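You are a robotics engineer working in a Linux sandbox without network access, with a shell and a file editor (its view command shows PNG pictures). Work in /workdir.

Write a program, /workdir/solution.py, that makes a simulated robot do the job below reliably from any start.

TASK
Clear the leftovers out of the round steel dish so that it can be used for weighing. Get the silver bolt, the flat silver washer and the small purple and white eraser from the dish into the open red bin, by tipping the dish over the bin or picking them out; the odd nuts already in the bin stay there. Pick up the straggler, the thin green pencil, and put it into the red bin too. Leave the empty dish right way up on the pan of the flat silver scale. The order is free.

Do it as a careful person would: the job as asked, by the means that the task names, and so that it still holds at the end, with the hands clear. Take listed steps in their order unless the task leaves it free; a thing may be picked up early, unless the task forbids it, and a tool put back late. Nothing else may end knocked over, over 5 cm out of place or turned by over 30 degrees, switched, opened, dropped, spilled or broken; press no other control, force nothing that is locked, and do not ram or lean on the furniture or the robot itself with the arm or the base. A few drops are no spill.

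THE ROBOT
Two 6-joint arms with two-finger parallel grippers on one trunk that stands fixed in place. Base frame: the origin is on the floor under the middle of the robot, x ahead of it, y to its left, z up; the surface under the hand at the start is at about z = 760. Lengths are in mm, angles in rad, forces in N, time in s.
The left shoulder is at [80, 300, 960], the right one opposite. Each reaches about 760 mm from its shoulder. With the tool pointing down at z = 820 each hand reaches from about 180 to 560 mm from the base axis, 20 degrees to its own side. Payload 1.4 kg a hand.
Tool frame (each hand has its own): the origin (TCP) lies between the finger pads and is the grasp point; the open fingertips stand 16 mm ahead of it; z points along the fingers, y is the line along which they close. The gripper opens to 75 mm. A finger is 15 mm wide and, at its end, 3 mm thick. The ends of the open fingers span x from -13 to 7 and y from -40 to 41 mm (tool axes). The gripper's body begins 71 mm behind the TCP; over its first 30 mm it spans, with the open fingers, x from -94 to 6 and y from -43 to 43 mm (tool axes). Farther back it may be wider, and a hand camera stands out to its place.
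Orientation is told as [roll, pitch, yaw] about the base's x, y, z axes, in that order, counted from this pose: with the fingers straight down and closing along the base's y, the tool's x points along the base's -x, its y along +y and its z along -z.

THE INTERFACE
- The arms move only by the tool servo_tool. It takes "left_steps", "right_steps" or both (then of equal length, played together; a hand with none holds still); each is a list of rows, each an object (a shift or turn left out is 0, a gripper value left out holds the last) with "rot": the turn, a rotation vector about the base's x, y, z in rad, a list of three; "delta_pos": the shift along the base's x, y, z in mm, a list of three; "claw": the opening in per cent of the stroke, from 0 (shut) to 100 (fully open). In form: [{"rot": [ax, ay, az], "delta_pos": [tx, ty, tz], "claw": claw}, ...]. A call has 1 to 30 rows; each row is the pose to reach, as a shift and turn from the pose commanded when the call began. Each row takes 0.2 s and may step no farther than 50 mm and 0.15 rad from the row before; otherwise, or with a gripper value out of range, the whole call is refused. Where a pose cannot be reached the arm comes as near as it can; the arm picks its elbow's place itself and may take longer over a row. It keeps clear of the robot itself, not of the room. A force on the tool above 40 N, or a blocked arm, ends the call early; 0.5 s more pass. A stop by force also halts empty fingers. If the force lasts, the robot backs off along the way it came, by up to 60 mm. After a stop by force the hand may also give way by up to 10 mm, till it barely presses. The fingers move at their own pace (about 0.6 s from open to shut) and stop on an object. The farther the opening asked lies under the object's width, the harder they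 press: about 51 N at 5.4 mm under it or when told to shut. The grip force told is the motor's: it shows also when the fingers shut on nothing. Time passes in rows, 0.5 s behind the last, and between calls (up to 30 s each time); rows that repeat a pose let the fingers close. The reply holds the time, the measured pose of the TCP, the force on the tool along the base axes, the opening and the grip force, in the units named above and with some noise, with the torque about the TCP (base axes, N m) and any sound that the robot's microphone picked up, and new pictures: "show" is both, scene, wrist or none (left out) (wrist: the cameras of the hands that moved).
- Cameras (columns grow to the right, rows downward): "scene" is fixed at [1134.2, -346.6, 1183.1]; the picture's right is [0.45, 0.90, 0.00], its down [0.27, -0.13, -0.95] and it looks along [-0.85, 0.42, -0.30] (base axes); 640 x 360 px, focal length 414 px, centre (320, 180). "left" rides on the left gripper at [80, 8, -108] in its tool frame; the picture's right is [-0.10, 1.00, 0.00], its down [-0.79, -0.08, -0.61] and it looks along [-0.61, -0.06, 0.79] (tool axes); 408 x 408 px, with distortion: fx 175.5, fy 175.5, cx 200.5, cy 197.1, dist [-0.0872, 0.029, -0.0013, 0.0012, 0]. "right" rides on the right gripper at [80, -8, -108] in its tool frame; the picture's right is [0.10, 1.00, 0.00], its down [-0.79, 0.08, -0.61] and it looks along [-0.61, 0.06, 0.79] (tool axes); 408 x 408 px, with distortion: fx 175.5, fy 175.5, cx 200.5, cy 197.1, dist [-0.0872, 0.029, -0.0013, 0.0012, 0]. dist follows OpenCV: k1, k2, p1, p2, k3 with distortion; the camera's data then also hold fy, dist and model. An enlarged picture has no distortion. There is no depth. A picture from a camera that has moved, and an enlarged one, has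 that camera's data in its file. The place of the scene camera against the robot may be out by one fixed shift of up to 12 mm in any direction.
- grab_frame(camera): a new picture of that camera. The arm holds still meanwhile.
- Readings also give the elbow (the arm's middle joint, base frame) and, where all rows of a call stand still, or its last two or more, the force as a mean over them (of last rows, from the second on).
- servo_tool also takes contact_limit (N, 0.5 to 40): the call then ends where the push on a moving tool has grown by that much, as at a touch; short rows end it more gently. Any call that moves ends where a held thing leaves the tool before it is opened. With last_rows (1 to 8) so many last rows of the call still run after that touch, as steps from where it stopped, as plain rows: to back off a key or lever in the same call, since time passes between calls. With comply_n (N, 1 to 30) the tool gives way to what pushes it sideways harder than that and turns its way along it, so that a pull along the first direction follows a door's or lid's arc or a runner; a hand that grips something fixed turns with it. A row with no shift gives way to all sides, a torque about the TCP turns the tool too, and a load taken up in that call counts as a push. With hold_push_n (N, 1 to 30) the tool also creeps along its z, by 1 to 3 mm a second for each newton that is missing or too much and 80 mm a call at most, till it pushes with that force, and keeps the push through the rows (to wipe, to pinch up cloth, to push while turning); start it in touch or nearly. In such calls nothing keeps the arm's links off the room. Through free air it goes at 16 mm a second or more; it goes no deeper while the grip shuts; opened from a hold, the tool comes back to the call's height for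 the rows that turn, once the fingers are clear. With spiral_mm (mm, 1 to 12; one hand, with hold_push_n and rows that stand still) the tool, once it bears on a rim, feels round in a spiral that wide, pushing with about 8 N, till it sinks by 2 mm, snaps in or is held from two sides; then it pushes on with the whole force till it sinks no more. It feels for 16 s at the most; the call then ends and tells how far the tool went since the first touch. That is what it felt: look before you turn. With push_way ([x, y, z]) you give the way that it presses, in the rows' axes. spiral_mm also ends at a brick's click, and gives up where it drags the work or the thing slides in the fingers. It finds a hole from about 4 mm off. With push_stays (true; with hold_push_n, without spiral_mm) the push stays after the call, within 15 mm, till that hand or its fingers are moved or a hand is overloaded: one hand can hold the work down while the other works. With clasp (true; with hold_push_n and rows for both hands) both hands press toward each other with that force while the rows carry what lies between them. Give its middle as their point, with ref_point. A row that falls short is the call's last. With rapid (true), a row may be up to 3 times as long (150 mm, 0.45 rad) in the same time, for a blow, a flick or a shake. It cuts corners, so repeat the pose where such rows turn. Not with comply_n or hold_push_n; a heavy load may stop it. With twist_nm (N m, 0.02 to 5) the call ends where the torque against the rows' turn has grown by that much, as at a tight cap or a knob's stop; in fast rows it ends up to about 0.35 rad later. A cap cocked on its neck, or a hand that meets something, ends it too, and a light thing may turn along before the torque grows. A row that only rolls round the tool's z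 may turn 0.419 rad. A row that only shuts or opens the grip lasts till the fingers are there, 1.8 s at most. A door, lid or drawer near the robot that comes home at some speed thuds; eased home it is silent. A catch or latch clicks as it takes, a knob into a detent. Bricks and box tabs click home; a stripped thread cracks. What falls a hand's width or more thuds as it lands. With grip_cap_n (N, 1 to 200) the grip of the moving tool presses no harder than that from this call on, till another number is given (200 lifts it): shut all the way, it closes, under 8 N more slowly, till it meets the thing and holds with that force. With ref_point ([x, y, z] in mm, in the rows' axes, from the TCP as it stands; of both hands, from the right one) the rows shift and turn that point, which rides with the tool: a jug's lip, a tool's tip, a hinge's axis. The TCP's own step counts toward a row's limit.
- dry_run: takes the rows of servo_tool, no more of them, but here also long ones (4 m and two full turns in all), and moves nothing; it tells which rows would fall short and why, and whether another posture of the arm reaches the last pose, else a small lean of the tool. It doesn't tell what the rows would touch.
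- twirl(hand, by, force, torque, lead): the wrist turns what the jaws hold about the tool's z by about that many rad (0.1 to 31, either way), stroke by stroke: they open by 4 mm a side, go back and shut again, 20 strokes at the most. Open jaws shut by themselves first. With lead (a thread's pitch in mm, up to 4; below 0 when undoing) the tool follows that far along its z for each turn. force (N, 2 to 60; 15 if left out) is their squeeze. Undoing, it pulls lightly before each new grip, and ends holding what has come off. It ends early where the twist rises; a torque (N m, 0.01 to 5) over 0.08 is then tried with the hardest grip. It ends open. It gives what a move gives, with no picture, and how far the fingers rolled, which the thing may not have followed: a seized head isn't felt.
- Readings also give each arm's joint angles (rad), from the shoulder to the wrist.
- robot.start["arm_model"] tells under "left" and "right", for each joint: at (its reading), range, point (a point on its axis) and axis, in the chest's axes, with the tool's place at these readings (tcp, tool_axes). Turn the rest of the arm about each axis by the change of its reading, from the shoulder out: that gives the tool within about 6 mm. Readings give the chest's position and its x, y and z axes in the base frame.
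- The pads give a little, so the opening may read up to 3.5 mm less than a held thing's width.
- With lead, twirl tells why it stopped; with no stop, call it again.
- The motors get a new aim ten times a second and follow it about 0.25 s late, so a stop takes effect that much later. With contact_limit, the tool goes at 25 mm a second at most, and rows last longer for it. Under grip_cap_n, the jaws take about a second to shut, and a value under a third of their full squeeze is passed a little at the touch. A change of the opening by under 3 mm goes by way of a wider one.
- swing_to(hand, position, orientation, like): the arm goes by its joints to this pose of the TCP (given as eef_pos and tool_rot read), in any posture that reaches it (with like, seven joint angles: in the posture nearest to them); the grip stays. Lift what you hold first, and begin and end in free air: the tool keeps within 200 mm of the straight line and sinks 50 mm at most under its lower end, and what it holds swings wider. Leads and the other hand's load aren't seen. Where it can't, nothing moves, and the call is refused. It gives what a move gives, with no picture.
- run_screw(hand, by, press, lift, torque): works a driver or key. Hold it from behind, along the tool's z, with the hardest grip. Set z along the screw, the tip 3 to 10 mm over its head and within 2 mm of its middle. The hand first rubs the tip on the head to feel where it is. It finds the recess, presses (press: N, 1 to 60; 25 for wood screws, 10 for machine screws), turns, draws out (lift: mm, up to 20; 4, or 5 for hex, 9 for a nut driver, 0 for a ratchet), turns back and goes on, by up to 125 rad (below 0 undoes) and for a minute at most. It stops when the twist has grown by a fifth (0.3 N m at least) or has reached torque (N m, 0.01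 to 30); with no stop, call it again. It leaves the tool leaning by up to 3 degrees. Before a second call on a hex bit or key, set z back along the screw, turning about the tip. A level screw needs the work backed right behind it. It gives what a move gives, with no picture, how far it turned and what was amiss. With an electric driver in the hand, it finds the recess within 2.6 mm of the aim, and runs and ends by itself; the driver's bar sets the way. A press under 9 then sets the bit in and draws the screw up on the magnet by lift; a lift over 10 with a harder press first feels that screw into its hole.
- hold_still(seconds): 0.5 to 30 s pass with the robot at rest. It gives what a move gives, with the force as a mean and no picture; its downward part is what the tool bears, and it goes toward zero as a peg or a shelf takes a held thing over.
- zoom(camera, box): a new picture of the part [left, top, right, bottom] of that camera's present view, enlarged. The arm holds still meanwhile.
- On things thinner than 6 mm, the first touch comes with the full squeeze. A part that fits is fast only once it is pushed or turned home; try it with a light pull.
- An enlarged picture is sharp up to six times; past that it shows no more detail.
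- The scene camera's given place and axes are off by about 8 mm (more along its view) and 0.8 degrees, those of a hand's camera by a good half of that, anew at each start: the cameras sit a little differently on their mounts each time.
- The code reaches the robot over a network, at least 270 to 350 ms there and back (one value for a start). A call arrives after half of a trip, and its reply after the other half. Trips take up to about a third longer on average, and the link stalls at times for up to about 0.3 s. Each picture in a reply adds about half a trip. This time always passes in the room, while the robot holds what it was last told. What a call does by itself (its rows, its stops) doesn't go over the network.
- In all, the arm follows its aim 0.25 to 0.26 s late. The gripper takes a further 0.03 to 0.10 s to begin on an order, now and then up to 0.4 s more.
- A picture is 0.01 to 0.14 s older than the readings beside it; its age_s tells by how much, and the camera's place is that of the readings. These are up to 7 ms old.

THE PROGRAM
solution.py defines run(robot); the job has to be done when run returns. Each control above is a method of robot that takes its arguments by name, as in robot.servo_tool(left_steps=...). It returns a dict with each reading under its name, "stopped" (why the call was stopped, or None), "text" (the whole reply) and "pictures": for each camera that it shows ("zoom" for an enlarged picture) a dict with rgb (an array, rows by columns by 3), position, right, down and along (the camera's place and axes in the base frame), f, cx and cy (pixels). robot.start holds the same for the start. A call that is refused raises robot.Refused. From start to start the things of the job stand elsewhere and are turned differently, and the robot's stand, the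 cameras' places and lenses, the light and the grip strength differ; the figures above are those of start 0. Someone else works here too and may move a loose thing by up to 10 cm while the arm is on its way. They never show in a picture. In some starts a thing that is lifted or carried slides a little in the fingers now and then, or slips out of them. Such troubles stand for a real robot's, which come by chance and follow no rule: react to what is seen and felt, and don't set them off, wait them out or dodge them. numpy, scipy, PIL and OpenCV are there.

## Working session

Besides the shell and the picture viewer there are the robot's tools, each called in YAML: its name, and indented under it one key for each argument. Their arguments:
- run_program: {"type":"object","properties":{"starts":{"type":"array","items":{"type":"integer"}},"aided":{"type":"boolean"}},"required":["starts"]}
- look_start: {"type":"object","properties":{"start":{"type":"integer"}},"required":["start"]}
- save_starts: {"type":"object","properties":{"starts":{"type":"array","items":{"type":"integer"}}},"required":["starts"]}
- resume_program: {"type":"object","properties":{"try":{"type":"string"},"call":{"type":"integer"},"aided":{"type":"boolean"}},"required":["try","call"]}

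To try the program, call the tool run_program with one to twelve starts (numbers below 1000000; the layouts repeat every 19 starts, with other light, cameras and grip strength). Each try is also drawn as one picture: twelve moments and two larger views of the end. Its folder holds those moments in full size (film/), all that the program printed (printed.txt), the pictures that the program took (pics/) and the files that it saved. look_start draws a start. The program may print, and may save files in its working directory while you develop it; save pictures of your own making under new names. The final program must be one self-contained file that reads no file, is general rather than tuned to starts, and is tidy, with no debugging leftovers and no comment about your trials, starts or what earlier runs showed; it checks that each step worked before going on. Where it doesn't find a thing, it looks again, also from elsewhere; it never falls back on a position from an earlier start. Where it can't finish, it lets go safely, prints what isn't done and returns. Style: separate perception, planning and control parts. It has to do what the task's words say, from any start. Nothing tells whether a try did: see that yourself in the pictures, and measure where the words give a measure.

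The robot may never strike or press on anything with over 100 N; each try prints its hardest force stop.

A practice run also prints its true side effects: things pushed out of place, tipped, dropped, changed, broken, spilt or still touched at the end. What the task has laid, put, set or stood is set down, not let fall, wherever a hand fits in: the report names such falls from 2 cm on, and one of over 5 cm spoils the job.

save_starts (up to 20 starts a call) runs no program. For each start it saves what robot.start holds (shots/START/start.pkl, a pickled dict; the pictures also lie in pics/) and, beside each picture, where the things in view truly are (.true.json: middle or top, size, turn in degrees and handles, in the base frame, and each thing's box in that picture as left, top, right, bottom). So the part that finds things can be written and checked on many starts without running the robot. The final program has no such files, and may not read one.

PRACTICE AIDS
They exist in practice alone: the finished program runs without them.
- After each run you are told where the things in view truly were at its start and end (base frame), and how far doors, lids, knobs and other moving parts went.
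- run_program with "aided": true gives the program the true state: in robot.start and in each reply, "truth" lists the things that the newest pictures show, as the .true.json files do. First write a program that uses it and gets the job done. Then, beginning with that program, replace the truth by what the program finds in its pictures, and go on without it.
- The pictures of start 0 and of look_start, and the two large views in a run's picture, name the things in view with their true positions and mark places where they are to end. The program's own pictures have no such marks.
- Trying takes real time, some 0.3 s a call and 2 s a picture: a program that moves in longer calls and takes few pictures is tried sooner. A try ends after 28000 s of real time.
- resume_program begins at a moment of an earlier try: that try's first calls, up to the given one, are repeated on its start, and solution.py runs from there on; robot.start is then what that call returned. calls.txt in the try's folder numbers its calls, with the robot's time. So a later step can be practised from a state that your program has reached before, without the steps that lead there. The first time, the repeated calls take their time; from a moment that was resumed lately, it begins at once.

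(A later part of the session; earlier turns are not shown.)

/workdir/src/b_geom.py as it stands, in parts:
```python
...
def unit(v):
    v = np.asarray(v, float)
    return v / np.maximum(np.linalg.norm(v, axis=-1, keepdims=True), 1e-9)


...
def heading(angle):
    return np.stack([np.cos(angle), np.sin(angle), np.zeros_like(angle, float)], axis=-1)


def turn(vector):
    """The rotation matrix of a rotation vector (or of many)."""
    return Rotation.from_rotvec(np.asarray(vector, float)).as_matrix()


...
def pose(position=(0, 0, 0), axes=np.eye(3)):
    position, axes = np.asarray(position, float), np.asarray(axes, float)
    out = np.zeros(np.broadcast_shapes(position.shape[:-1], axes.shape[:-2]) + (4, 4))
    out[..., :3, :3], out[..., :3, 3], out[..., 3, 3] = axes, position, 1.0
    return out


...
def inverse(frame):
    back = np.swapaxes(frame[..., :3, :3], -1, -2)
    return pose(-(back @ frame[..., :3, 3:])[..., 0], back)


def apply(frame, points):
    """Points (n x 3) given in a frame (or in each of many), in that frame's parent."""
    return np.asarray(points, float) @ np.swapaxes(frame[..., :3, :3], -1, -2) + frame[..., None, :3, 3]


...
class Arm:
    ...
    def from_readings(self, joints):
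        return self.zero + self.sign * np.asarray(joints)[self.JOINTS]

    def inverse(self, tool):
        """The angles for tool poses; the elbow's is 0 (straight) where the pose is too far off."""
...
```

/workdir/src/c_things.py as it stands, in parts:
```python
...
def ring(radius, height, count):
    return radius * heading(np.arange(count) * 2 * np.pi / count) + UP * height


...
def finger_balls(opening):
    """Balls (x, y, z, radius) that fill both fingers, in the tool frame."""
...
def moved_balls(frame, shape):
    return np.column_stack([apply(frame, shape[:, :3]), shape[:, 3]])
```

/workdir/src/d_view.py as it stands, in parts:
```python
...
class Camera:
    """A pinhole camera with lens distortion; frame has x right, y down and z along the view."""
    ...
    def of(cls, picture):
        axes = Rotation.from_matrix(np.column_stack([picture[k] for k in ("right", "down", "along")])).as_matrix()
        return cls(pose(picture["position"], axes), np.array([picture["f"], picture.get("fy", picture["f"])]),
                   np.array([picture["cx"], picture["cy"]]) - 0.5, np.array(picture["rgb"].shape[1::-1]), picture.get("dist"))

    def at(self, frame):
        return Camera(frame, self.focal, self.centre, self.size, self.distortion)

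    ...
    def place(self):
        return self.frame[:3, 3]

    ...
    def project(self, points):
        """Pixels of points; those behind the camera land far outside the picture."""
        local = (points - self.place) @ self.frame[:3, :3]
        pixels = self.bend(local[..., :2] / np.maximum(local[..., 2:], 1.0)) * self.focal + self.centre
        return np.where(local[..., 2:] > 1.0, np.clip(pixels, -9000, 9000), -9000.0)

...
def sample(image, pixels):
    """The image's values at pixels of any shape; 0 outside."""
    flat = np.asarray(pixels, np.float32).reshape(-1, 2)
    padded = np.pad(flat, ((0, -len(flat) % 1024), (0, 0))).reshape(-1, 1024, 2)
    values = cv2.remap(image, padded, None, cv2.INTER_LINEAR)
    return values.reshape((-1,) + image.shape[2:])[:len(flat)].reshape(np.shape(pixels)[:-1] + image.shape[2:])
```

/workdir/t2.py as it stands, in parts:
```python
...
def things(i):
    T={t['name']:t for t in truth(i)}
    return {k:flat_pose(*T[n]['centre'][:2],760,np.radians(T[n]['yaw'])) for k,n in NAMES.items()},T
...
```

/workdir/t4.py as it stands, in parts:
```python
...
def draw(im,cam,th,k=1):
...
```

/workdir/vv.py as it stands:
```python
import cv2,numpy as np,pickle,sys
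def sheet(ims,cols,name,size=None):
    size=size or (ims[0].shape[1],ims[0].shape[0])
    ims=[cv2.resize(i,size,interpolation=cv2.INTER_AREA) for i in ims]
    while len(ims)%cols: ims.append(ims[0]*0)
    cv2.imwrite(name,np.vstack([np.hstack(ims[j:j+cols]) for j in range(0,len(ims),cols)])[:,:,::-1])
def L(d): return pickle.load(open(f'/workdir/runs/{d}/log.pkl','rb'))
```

View /workdir/v/a.png

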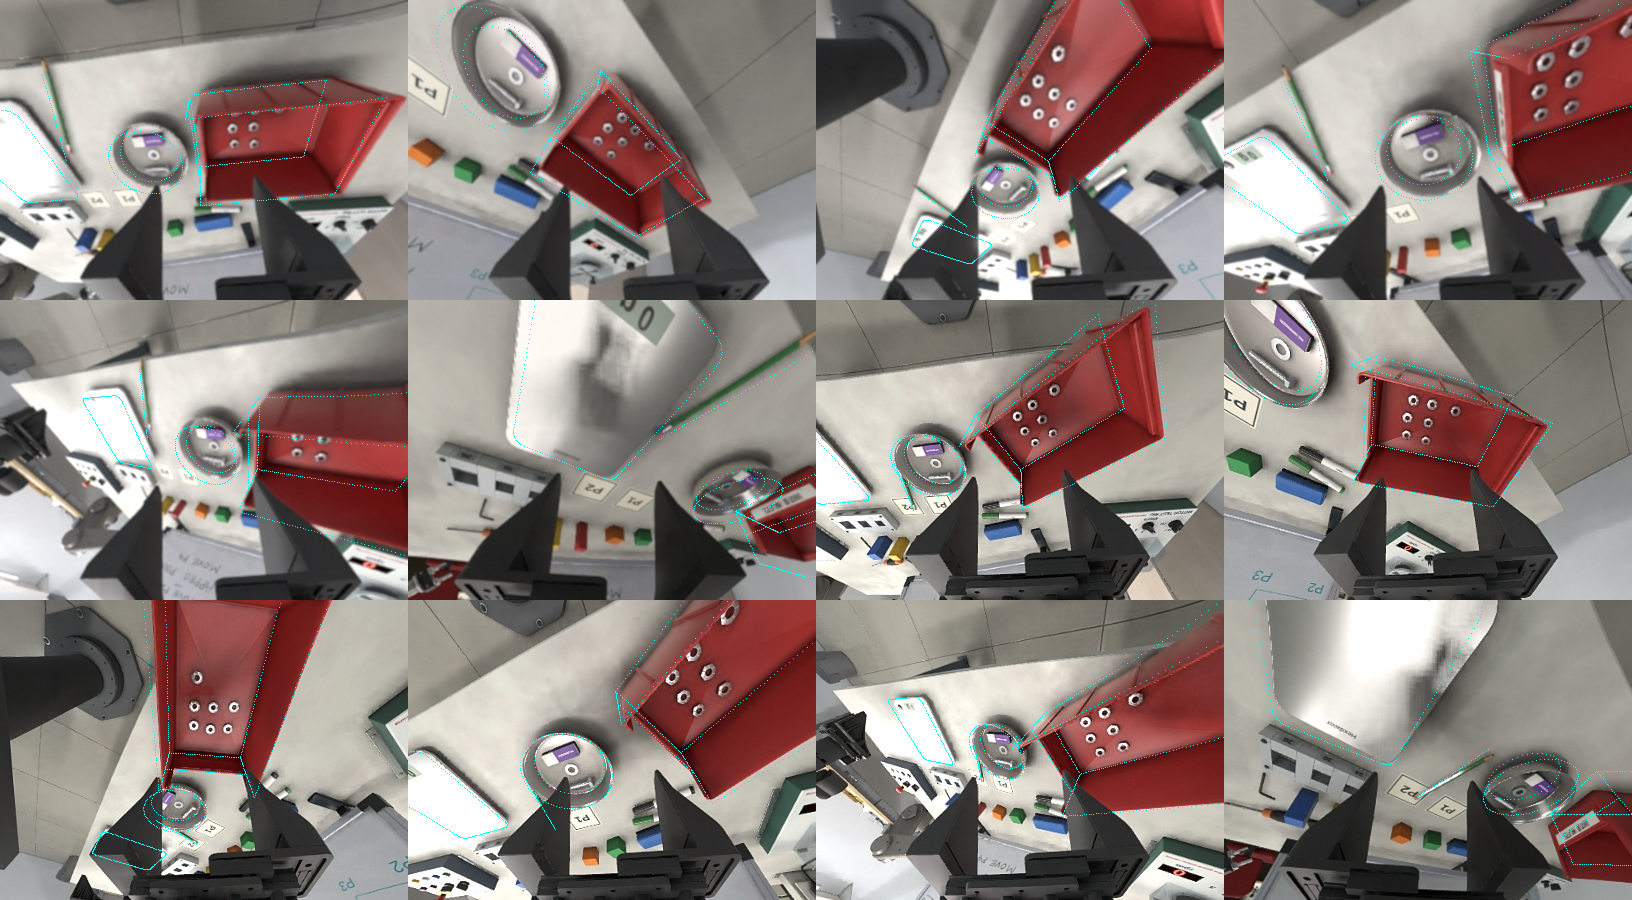

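```bash
cd /workdir; cat >> src/d_view.py <<'E'


class View:
    """A picture with its camera, its colours made neutral and the robot's own parts masked out."""

    def __init__(self, picture, camera, robot_balls, tool=None):
        self.camera, self.tool = camera, tool
        hidden = np.zeros(picture["rgb"].shape[:2], np.uint8)
        around = heading(np.arange(10) * np.pi / 5) @ camera.frame[:3, :3].T
        for *centre, radius in robot_balls:
            if (centre - camera.place) @ camera.frame[:3, 2] > radius + 8:
                outline = camera.project(centre + (radius + 3) * around)
                cv2.fillConvexPoly(hidden, cv2.convexHull(outline.astype(np.int32)), 1)
        self.free = 1.0 - cv2.dilate(hidden, np.ones((5, 5), np.uint8)).astype(np.float32)
        rgb = cv2.GaussianBlur(picture["rgb"].astype(np.float32), (0, 0), 0.7)
        top, low = rgb.max(axis=2), rgb.min(axis=2)
        plain = (top > 70) & (top < 245) & (top - low < 0.25 * top)
        if plain.sum() > 500:
            rgb *= 1 / np.median(rgb[plain] / rgb[plain].mean(axis=1, keepdims=True), axis=0)
        r, g, b = np.moveaxis(rgb, -1, 0)
        self.rgb, self.grey = rgb, np.log(rgb.mean(axis=2) + 30)
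        self.red = np.clip(((r - np.maximum(g, b)) / (r + 12) - 0.12) / 0.2, 0, 1) * (g - b < 0.3 * (r - b))
        self.red = self.red.astype(np.float32)
        self.green = (g - np.maximum(r, b)) / (g + 15)
        self.purple = (np.minimum(b - g, 2.5 * (r - g)) / (b + 15) > 0.2) & (b > r)

    def open_at(self, pixels):
        return sample(self.free, pixels) > 0.99


class Outline:
    """Points on a thing's edges, with the edges' directions, in the thing's frame."""

    def __init__(self, lines, step):
        pieces = [(a + share * (b - a), unit(b - a), number)
                  for number, line in enumerate(lines) for a, b in zip(np.array(line[:-1], float), np.array(line[1:], float))
                  for count in [max(1, round(np.linalg.norm(b - a) / step))] for share in (np.arange(count) + 0.5) / count]
        self.points, self.along, self.line = (np.array(part) for part in zip(*pieces))

    def seen_by(self, camera, frame):
        """The points' pixels and the edges' normals there."""
        pixels = camera.project(apply(frame, self.points))
        along = unit(camera.project(apply(frame, self.points + self.along)) - pixels)
        return pixels, np.stack([along[..., 1], -along[..., 0]], axis=-1)


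def loop(points):
    return np.vstack([points, points[:1]])


def edge_offsets(image, pixels, normals, reach, contrast, falling=False):
    """How far along each normal the best edge lies, and how clear it is (0 to 1)."""
    steps = np.arange(-reach - 1.0, reach + 1.01, 0.5)
    along = normals[:, ::-1] * (1, -1)
    spots = pixels[:, None, None] + steps[:, None, None] * normals[:, None, None] + np.arange(-2, 3)[:, None] * along[:, None, None]
    profile = sample(image, spots).mean(axis=2)
    slope = (profile[:, :-4] - profile[:, 4:]) / 2
    slope = np.maximum(slope, 0) if falling else np.abs(slope)
    steps = steps[2:-2]
    peak = np.pad((slope[:, 1:-1] >= slope[:, :-2]) & (slope[:, 1:-1] >= slope[:, 2:]), ((0, 0), (1, 1)))
    clarity = peak * slope / (slope + contrast)
    best = np.argmax(clarity * np.exp(-0.5 * (steps / reach) ** 2), axis=1)
    return steps[best], clarity[np.arange(len(best)), best]


def nudged(frame, change, pivot):
    """The frame turned about the pivot and shifted, by a turn vector and a shift in one vector."""
    spin = turn(change[:3])
    return pose(spin @ (frame[:3, 3] - pivot) + pivot + change[3:], spin @ frame[:3, :3])
E
cat > src/e_shapes.py <<'E'


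class Shape:
    """How one kind of thing shows in a view; chosen() tells which of its edge points can."""

    contrast, falling = 0.03, False

    def image(self, view):
        return view.grey

    def chosen(self, view, frame, pixels, normals):
        return np.ones(len(pixels), bool), normals

    def match(self, view, frame, reach):
        """Usable edge points, where the picture shows them, their normals and their clarity."""
        pixels, normals = self.outline.seen_by(view.camera, frame)
        usable, normals = self.chosen(view, frame, pixels, normals)
        for side in (-1, 1):
            usable &= view.open_at(pixels + side * (reach + 2) * normals)
        which = np.flatnonzero(usable)
        if len(which) == 0:
            return which, np.zeros((0, 2)), np.zeros((0, 2)), np.zeros(0)
        offset, clarity = edge_offsets(self.image(view), pixels[which], normals[which], reach, self.contrast, self.falling)
        return which, pixels[which] + offset[:, None] * normals[which], normals[which], clarity


class DishShape(Shape):
    outline = Outline([loop(ring(DISH_RADIUS, DISH_HEIGHT - 1, 72)), loop(ring(DISH_FLOOR_RADIUS - 2, DISH_FLOOR, 40)),
                       loop(ring(DISH_FLOOR_RADIUS + 1, DISH_FLOOR - 1, 40))], 20)

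    def chosen(self, view, frame, pixels, normals):
        eye, points = apply(inverse(frame), view.camera.place[None])[0], self.outline.points
        to_eye = eye - points
        at_rim = points + to_eye * ((DISH_HEIGHT - points[:, 2:]) / np.maximum(to_eye[:, 2:], 1.0))
        radius = np.hypot(at_rim[:, 0], at_rim[:, 1])
        facing = np.sum(to_eye * (unit(points * (1, 1, 0)) - UP * np.tan(DISH_FLARE)), axis=1) > 0
        line = self.outline.line
        return (line == 0) | ((line == 1) & (radius < DISH_RADIUS - 5)) | ((line == 2) & facing & (radius > DISH_RADIUS + 5)), normals


class ScaleShape(Shape):
    CORNER = 20.0
    outline = Outline([loop(np.vstack([(SCALE_SIZE / (2, 2, 1) - (20, 20, 1)) * (x, y, 1) + 20 * heading((k + np.linspace(0, 1, 5)) * np.pi / 2)
                                       for k, (x, y) in enumerate(((1, 1), (-1, 1), (-1, -1), (1, -1)))]))], 7)


class BinShape(Shape):
    contrast, falling = 0.1, True
    corners = np.array(list(itertools.product((-1, 1), (-1, 1), (0, 1)))) * BIN_SIZE / (2, 2, 1)
    outline = Outline([corners[[0, 1, 3, 7, 5, 4, 6, 2, 0, 4]], corners[[2, 3]], corners[[6, 7]],
                       corners[[0, 4]] + UP * BIN_FRONT], 8)

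    def image(self, view):
        return view.red

    def cover(self, camera, frame, shrink=1):
        """The mask of the pixels that the bin fills, in a picture shrunk by that much."""
        mask = np.zeros(camera.size[::-1] // shrink, np.uint8)
        front = np.vstack([self.corners[[0, 4]], self.corners[[4, 0]] + UP * BIN_FRONT])
        faces = np.array([front] + [self.corners[face] for face in ([0, 1, 3, 2], [4, 5, 7, 6], [2, 3, 7, 6], [0, 2, 6, 4])])
        share = np.arange(4)[:, None] / 4
        rims = (faces[:, :, None] * (1 - share) + np.roll(faces, -1, axis=1)[:, :, None] * share).reshape(5, -1, 3)
        for rim in camera.project(apply(frame, rims)):
            rim = rim[rim[:, 0] > -9000]
            if len(rim) > 2:
                cv2.fillPoly(mask, [np.round((rim + 0.5) / shrink * 4 - 2).astype(np.int32)], 1, shift=2)
        return mask

    def chosen(self, view, frame, pixels, normals):
        cover = self.cover(view.camera, frame).astype(np.float32)
        ahead, behind = sample(cover, pixels + 3 * normals), sample(cover, pixels - 3 * normals)
        return np.abs(ahead - behind) > 0.7, normals * np.sign(behind - ahead)[:, None]


SHAPES = {"dish": DishShape(), "scale": ScaleShape(), "bin": BinShape()}
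E
cat > t5.py <<'E'
from t4 import *
def rp(r,h): return pose(r[h+'_eef_pos'],Rotation.from_euler('xyz',r[h+'_tool_rot']).as_matrix()@TOOL_DOWN)
def camfit(view,th,pivot):
    c0=view.camera; x=np.zeros(6)
    for reach in (12,12,8,8,5,5,3,3,2):
        view.camera=c0.at(nudged(c0.frame,x,pivot))
        M=[(apply(th[n],s.outline.points[w]),p,nn,c) for n,s in SHAPES.items() for w,p,nn,c in [s.match(view,th[n],reach)]]
        X,p,nn,c=[np.concatenate(a) for a in zip(*M)]
        f=lambda x: np.concatenate([c*np.sum((c0.at(nudged(c0.frame,x,pivot)).project(X)-p)*nn,1),x/np.array([.1,.1,.1,15,15,15])])
        x=least_squares(f,x,loss='cauchy',f_scale=max(.7,reach/4),x_scale=[.01]*3+[1]*3).x
    e=np.abs(f(x)[:-6])/np.maximum(c,1e-3)
    return x,np.sum((e<1.2)&(c>.4)),len(e)
if __name__=='__main__':
  ims=[]
  for i in (1,5,12):
    th,T=things(i); l=L(f'004_start{i}'); print(i)
    for n,k,r in l:
      for c,p in r['pictures'].items():
        if c in HANDS:
            tool=rp(r,c); hb=moved_balls(tool,np.vstack([finger_balls(r[c+'_grip_width']),PALM_BALLS[:-8]]))
            v=View(p,Camera.of(p),hb); x,a,b=camfit(v,th,tool[:3,3])
            print(c[0],np.array(r[c+'_joint angles'])[[0,1,3,4,5,6]],'rot(tool)',np.degrees(tool[:3,:3].T@x[:3]).round(1),'shift(tool)',(tool[:3,:3].T@x[3:]).round(0),a,b)
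            if i==1: ims.append(draw((p['rgb']*(.5+.5*v.free[...,None])).astype('uint8'),v.camera,th)[:300])
  sheet(ims[:12],4,'v/a.png')
E
python3 t5.py
```

```text
1
r [-0.    0.47  1.63  1.04  1.57 -0.01] rot(tool) [ 3.4 -1.1 -2.9] shift(tool) [-12.   4. -26.] 48 87
l [ 0.    0.14  2.06  0.96  1.56 -0.  ] rot(tool) [ 0.2  7.3 -2.1] shift(tool) [ -9. -15. -30.] 88 199
l [ 0.    0.07  1.78  1.31  1.56 -0.  ] rot(tool) [ 2.  -2.9 -1.2] shift(tool) [  4. -10.   5.] 168 264
l [0.   0.49 1.11 1.45 1.57 0.  ] rot(tool) [ 1.5 -2.1 -1.6] shift(tool) [ -1. -10.   2.] 187 304
l [-0.13  0.5   1.13  1.44  1.63  0.74] rot(tool) [ 2.1 -1.3 -1.5] shift(tool) [  4. -11.   2.] 167 222
l [-0.02  0.5   1.15  1.44  1.51 -0.88] rot(tool) [-1.8 -3.8 -0.9] shift(tool) [10. -5. -0.] 132 190
l [ 0.24  0.7   1.06  1.3   1.57 -0.02] rot(tool) [ 2.6 -1.9 -0.3] shift(tool) [-4. -5.  6.] 146 249
l [0.36 0.86 0.97 1.14 1.57 0.01] rot(tool) [ 1.2 -1.6 -1.6] shift(tool) [ 1. -6. -3.] 91 195
l [0.23 0.37 1.38 1.35 2.11 0.26] rot(tool) [ 1.6  0.8 -2.5] shift(tool) [ -3. -14.   0.] 142 192
l [-0.22  0.36  1.39  1.35  1.03 -0.26] rot(tool) [ 0.8 -3.1  0.5] shift(tool) [ 3. -8.  0.] 165 270
r [0.23 0.78 0.84 1.43 1.57 0.05] rot(tool) [4.3 2.1 0.4] shift(tool) [-16.  24. -16.] 115 188
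r [ 0.42  0.8   0.99  1.08  1.57 -0.01] rot(tool) [-2.5 -2.1  2.4] shift(tool) [2. 0. 5.] 206 254
r [0.03 0.53 1.36 1.25 1.57 1.08] rot(tool) [-2.3  1.9  1.6] shift(tool) [-4.  1.  1.] 73 77
r [ 0.24  0.51  1.39  1.25  1.57 -1.16] rot(tool) [12.7 -6.9  8.7] shift(tool) [-14.  55.  46.] 62 83
r [0.2  0.55 1.42 1.16 1.57 0.68] rot(tool) [-3.5  1.2  1.7] shift(tool) [-4.  0.  5.] 88 92
r [0.2  0.55 1.43 1.16 1.57 0.68] rot(tool) [-3.6  1.3  1.8] shift(tool) [-4. -0.  5.] 78 85
r [ 0.35  0.55  1.45  1.15  1.57 -0.73] rot(tool) [-2.  -3.6  1.9] shift(tool) [-2.  3. 10.] 74 99
5
r [ 0.01  0.47  1.63  1.04  1.58 -0.  ] rot(tool) [-4.3 -3.1 -2.5] shift(tool) [ -1. -13.  18.] 91 157
l [-0.    0.14  2.06  0.94  1.58 -0.01] rot(tool) [ 0.7  0.2 -0.2] shift(tool) [14.  3. -7.] 79 151
l [-0.01  0.07  1.79  1.29  1.58 -0.01] rot(tool) [ 1.8  0.8 -0.9] shift(tool) [  8.   3. -14.] 157 218
l [ 0.    0.49  1.12  1.44  1.58 -0.01] rot(tool) [ 2.  -0.3 -2.9] shift(tool) [ 5.  2. -7.] 158 264
l [-0.13  0.5   1.13  1.44  1.63  0.74] rot(tool) [ 1.3  1.1 -2.4] shift(tool) [  5.   2. -15.] 102 141
l [-0.02  0.5   1.15  1.44  1.51 -0.89] rot(tool) [-0.1 -2.  -2.2] shift(tool) [ 6.  3. -6.] 104 127
l [ 0.24  0.7   1.05  1.3   1.56 -0.03] rot(tool) [ 1.4 -0.6 -2.5] shift(tool) [  8.   1. -11.] 117 197
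l [0.37 0.84 0.99 1.13 1.57 0.02] rot(tool) [ 2.6 -0.  -2.3] shift(tool) [ 3.  6. -3.] 125 187
l [0.24 0.37 1.38 1.35 2.11 0.26] rot(tool) [ 1.1  1.9 -2.6] shift(tool) [  5.  -2. -13.] 132 178
l [-0.22  0.36  1.39  1.36  1.03 -0.26] rot(tool) [ 1.2 -1.5 -1.8] shift(tool) [  8.  -1. -16.] 201 286
r [0.23 0.78 0.84 1.43 1.57 0.05] rot(tool) [ 1.9  0.8 -2.5] shift(tool) [-7. -0.  5.] 185 217
r [ 0.43  0.8   0.98  1.09  1.57 -0.  ] rot(tool) [ 2.3 -0.4 -2.3] shift(tool) [-4. -1.  9.] 165 187
r [0.04 0.53 1.36 1.26 1.58 1.08] rot(tool) [ 1.6 -1.5 -3.3] shift(tool) [ 0. -2.  6.] 88 89
r [ 0.23  0.52  1.39  1.25  1.57 -1.16] rot(tool) [ 0.3  1.5 -2.9] shift(tool) [-7. -3.  5.] 120 134
12
r [-0.    0.47  1.63  1.04  1.58 -0.  ] rot(tool) [-2.4 -4.  -0. ] shift(tool) [ 2.  7. 27.] 83 128
l [-0.01  0.14  2.06  0.94  1.56 -0.01] rot(tool) [0.3 1.5 0.7] shift(tool) [  8.  -3. -12.] 103 128
l [-0.01  0.07  1.79  1.29  1.56 -0.01] rot(tool) [0.4 3.3 1. ] shift(tool) [  1.  -0. -16.] 134 197
l [-0.    0.49  1.12  1.45  1.57 -0.  ] rot(tool) [ 0.   3.  -1.3] shift(tool) [ -6.  -5. -11.] 181 260
l [-0.12  0.5   1.13  1.44  1.62  0.73] rot(tool) [-1.5  2.6 -0.4] shift(tool) [-1. -7. -9.] 133 183
l [-0.02  0.5   1.15  1.44  1.51 -0.88] rot(tool) [ 1.9 -0.5 -0.5] shift(tool) [  8.   2. -10.] 117 147
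l [ 0.24  0.7   1.05  1.29  1.56 -0.03] rot(tool) [ 0.   1.9 -1.2] shift(tool) [ -1.  -2. -10.] 156 241
l [0.36 0.85 0.98 1.13 1.57 0.01] rot(tool) [ 2.  -1.  -1.5] shift(tool) [2. 1. 6.] 100 193
l [0.23 0.37 1.39 1.35 2.11 0.26] rot(tool) [-1.4  2.1 -0.2] shift(tool) [ -1. -10. -14.] 165 211
l [-0.23  0.37  1.39  1.36  1.03 -0.26] rot(tool) [ 0.2  0.3 -1.2] shift(tool) [  7.  -4. -13.] 189 283
r [0.23 0.77 0.85 1.42 1.57 0.05] rot(tool) [ 2.   2.1 -4.4] shift(tool) [-6.  2. -2.] 214 236
r [ 0.43  0.81  0.99  1.08  1.57 -0.  ] rot(tool) [ 2.5 -0.2 -4.1] shift(tool) [1. 2. 3.] 178 205
r [0.03 0.53 1.37 1.25 1.57 1.07] rot(tool) [ 0.6  0.1 -5.2] shift(tool) [ 1. -1.  1.] 84 94
r [ 0.23  0.51  1.39  1.25  1.57 -1.15] rot(tool) [-0.   1.7 -5. ] shift(tool) [-3. -4.  0.] 93 95
r [0.22 0.57 1.4  1.17 1.57 0.48] rot(tool) [-3.9  0.5 -4.6] shift(tool) [ -3. -12.   3.] 100 145
r [0.22 0.57 1.4  1.17 1.57 0.48] rot(tool) [-3.6 -0.3 -4.4] shift(tool) [  1. -11.   3.] 103 144
r [ 0.36  0.53  1.49  1.14  1.57 -0.94] rot(tool) [ 0.2  1.8 -4.7] shift(tool) [-3. -3. -0.] 89 94
```

View /workdir/v/a.png

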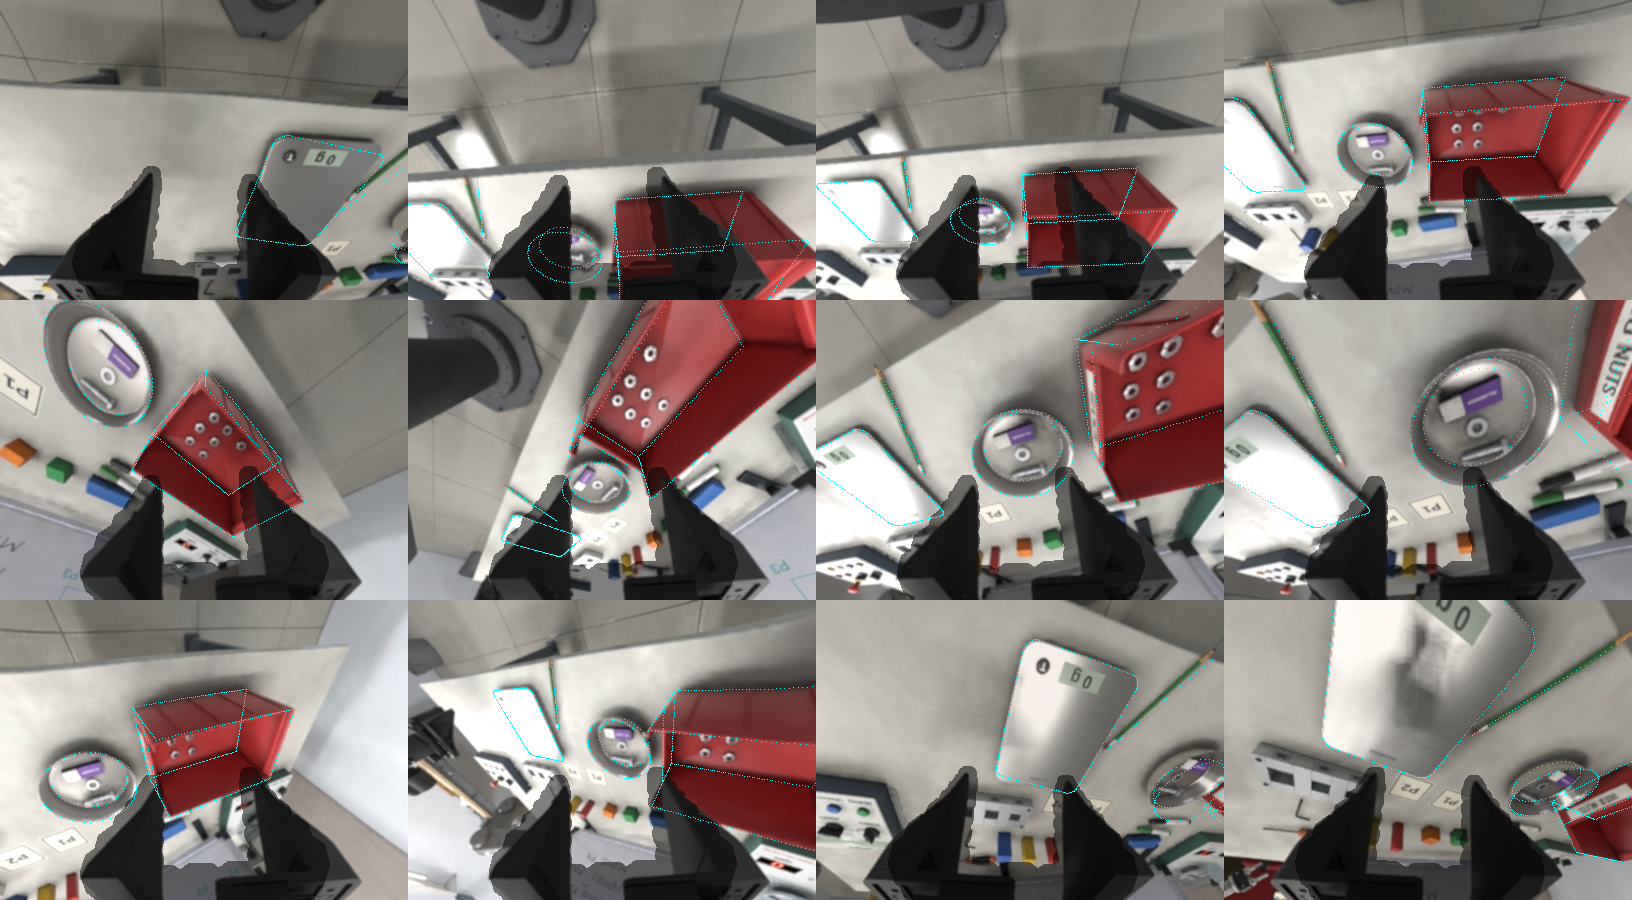

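```bash
cd /workdir; cat > t6.py <<'E'
from t5 import *
for d in ('004_start1','004_start12','005_start0'):
    l=L(d); s=l[0][2]; print(d)
    arm={h:Arm(s['arm_model'][h],np.array(s['chest position'])) for h in HANDS}; cmd={h:rp(s,h) for h in HANDS}
    for n,k,r in l[1:]:
        for h in HANDS:
            if h+'_steps' in k:
                c=cmd[h]; P=np.array([c]+[pose(c[:3,3]+x['delta_pos'],turn(x['rot'])@c[:3,:3]) for x in k[h+'_steps']]); cmd[h]=P[-1]
                q=arm[h].inverse(P); qm=arm[h].from_readings(r[h+'_joint angles']); dq=q[-1]-q[max(0,len(q)-7)]
                if d[:3]=='005' or h=='left': print(h[0],' '.join('%5.1f%s'%(np.degrees(e),'+' if x>.01 else '-' if x<-.01 else ' ') for e,x in zip(qm-q[-1],dq)),r[h+'_grip_width'])
E
python3 t6.py; cat > t7.py <<'E'
from t5 import *
ims=[]
for i in (1,5,12):
    l=L(f'004_start{i}')
    for h in HANDS:
        m=np.max([r['pictures'][h]['rgb'] for n,k,r in l if h in r['pictures'] and r[h+'_grip_width']>70][:4],axis=0)
        ims.append(cv2.resize(m[150:240,130:280],None,fx=3,fy=3,interpolation=cv2.INTER_CUBIC))
for i,j in ((1,2),(12,2),(5,2)):
    l=L(f'004_start{i}'); th,T=things(i)
    r=[r for n,k,r in l if 'right' in r['pictures']][1 if i!=1 else 3]; p=r['pictures']['right']; tool=rp(r,'right')
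    v=View(p,Camera.of(p),[]); camfit(v,th,tool[:3,3])
    y,x=np.mgrid[-135:135,-225:225]
    ims.append(sample(p['rgb'],v.camera.project(apply(th['scale'],np.stack([x,y,18+0*x],-1).reshape(-1,3))).reshape(270,450,2)))
sheet(ims,3,'v/a.png')
E
python3 t7.py
```

```text
004_start1
l   0.1    0.5-   0.7-  -0.4+   0.0   -0.1  74.9
l  -0.1   -0.4+   0.3-   0.1+  -0.2   -0.0  74.9
l  -0.2+  -0.4   -0.2    0.0   -0.2+   0.1- 74.9
l   0.2-   0.3   -0.1   -0.0    0.5-  -0.5+ 74.9
l  -0.0-  -0.8+   0.8-   0.1-  -0.2+   0.2- 74.9
l   0.2-  -0.4+  -0.0-   0.7-  -0.3    0.4- 74.9
l  -0.1+   0.7-  -0.3+  -0.3+  -0.3+   0.1- 74.9
l  -0.3+   0.1    0.2   -0.3    0.7-  -0.4+ 74.9
004_start12
l   0.0    0.5-   0.8-  -0.5+   0.0    0.0  74.9
l   0.2   -0.5+   0.5-  -0.2+  -0.3    0.2  74.9
l  -0.4+  -0.4   -0.1   -0.1   -0.3+   0.4- 74.9
l   0.1-   0.3   -0.1    0.0    0.2-  -0.4+ 74.9
l   0.2-  -0.7+   0.8-  -0.3-  -0.3+   0.4- 74.9
l   0.2-  -0.8+   0.6-  -0.1-  -0.4    0.4- 74.9
l  -0.3+   0.3-   0.2+  -0.6+  -0.4+   0.3- 74.9
l  -0.2+   0.3    0.2   -0.1    0.4-  -0.2+ 74.9
005_start0
r   0.3-   0.4-   0.0+  -0.5+   0.1    0.3- 75.0
l   0.2-  -0.7+  -0.0+   0.2-  -0.3+   0.5- 26.2
l  -0.2+  -1.1+   0.3    0.5-   0.6-  -0.3+ 26.2
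l  -0.3   -1.0+   0.3    0.3-   0.7   -0.3  26.2
l  -0.1   -0.7    0.0   -0.1    0.7   -0.5  4.6
l   0.0    2.1-   1.2-   3.1+  -0.4    0.7  4.6
l  -0.3+   0.2+   0.4+   1.2-   2.2-   0.3+ 4.7
l   0.0-   1.6-   1.0+   1.5-  -0.8+  -0.5+ 4.7
l  -0.0-   1.4    0.3+   2.2-  -2.1+  -1.3+ 4.7
l  -0.0-   1.9-  -0.1+   2.5-  -2.4+  -1.8+ 4.7
l   0.1-   2.0-   0.0+   2.3-  -2.7+  -2.0+ 4.7
l   0.0-   0.3+  -0.2+   2.4-  -2.6+  -1.9+ 4.7
l   0.2-   0.2+   0.2+   1.9-  -2.9+  -1.8+ 4.7
l   0.0-   0.0+   0.7+   0.7-  -2.5+  -1.5+ 4.7
l   0.1-   0.1+   0.2+   1.8-  -2.4+  -2.1+ 4.7
l  -0.1+   0.4+   0.5+   1.0    1.4-   0.8- 4.7
l   0.1-  -0.6+   2.7-   2.3-   1.6    1.4- 4.3
l   0.1   -0.2+   1.1+   2.6-   1.6    1.3  4.3
l   0.1   -0.6+   0.5+   2.8-   1.1    1.3  4.3
l   0.3   -1.2+   0.2    2.9-   0.3    0.8  4.3
l   0.4   -1.7+   0.0    2.9-  -0.8    0.6  4.4
l   0.5   -2.3+  -0.2    2.7-  -1.2    0.1  4.4
l   0.2-  -1.1+  -0.0-  -0.5+  -0.5+  -0.2+ 26.6
l  -0.0+   0.5-   0.3+  -0.7+   0.2-  -0.3+ 26.4
```

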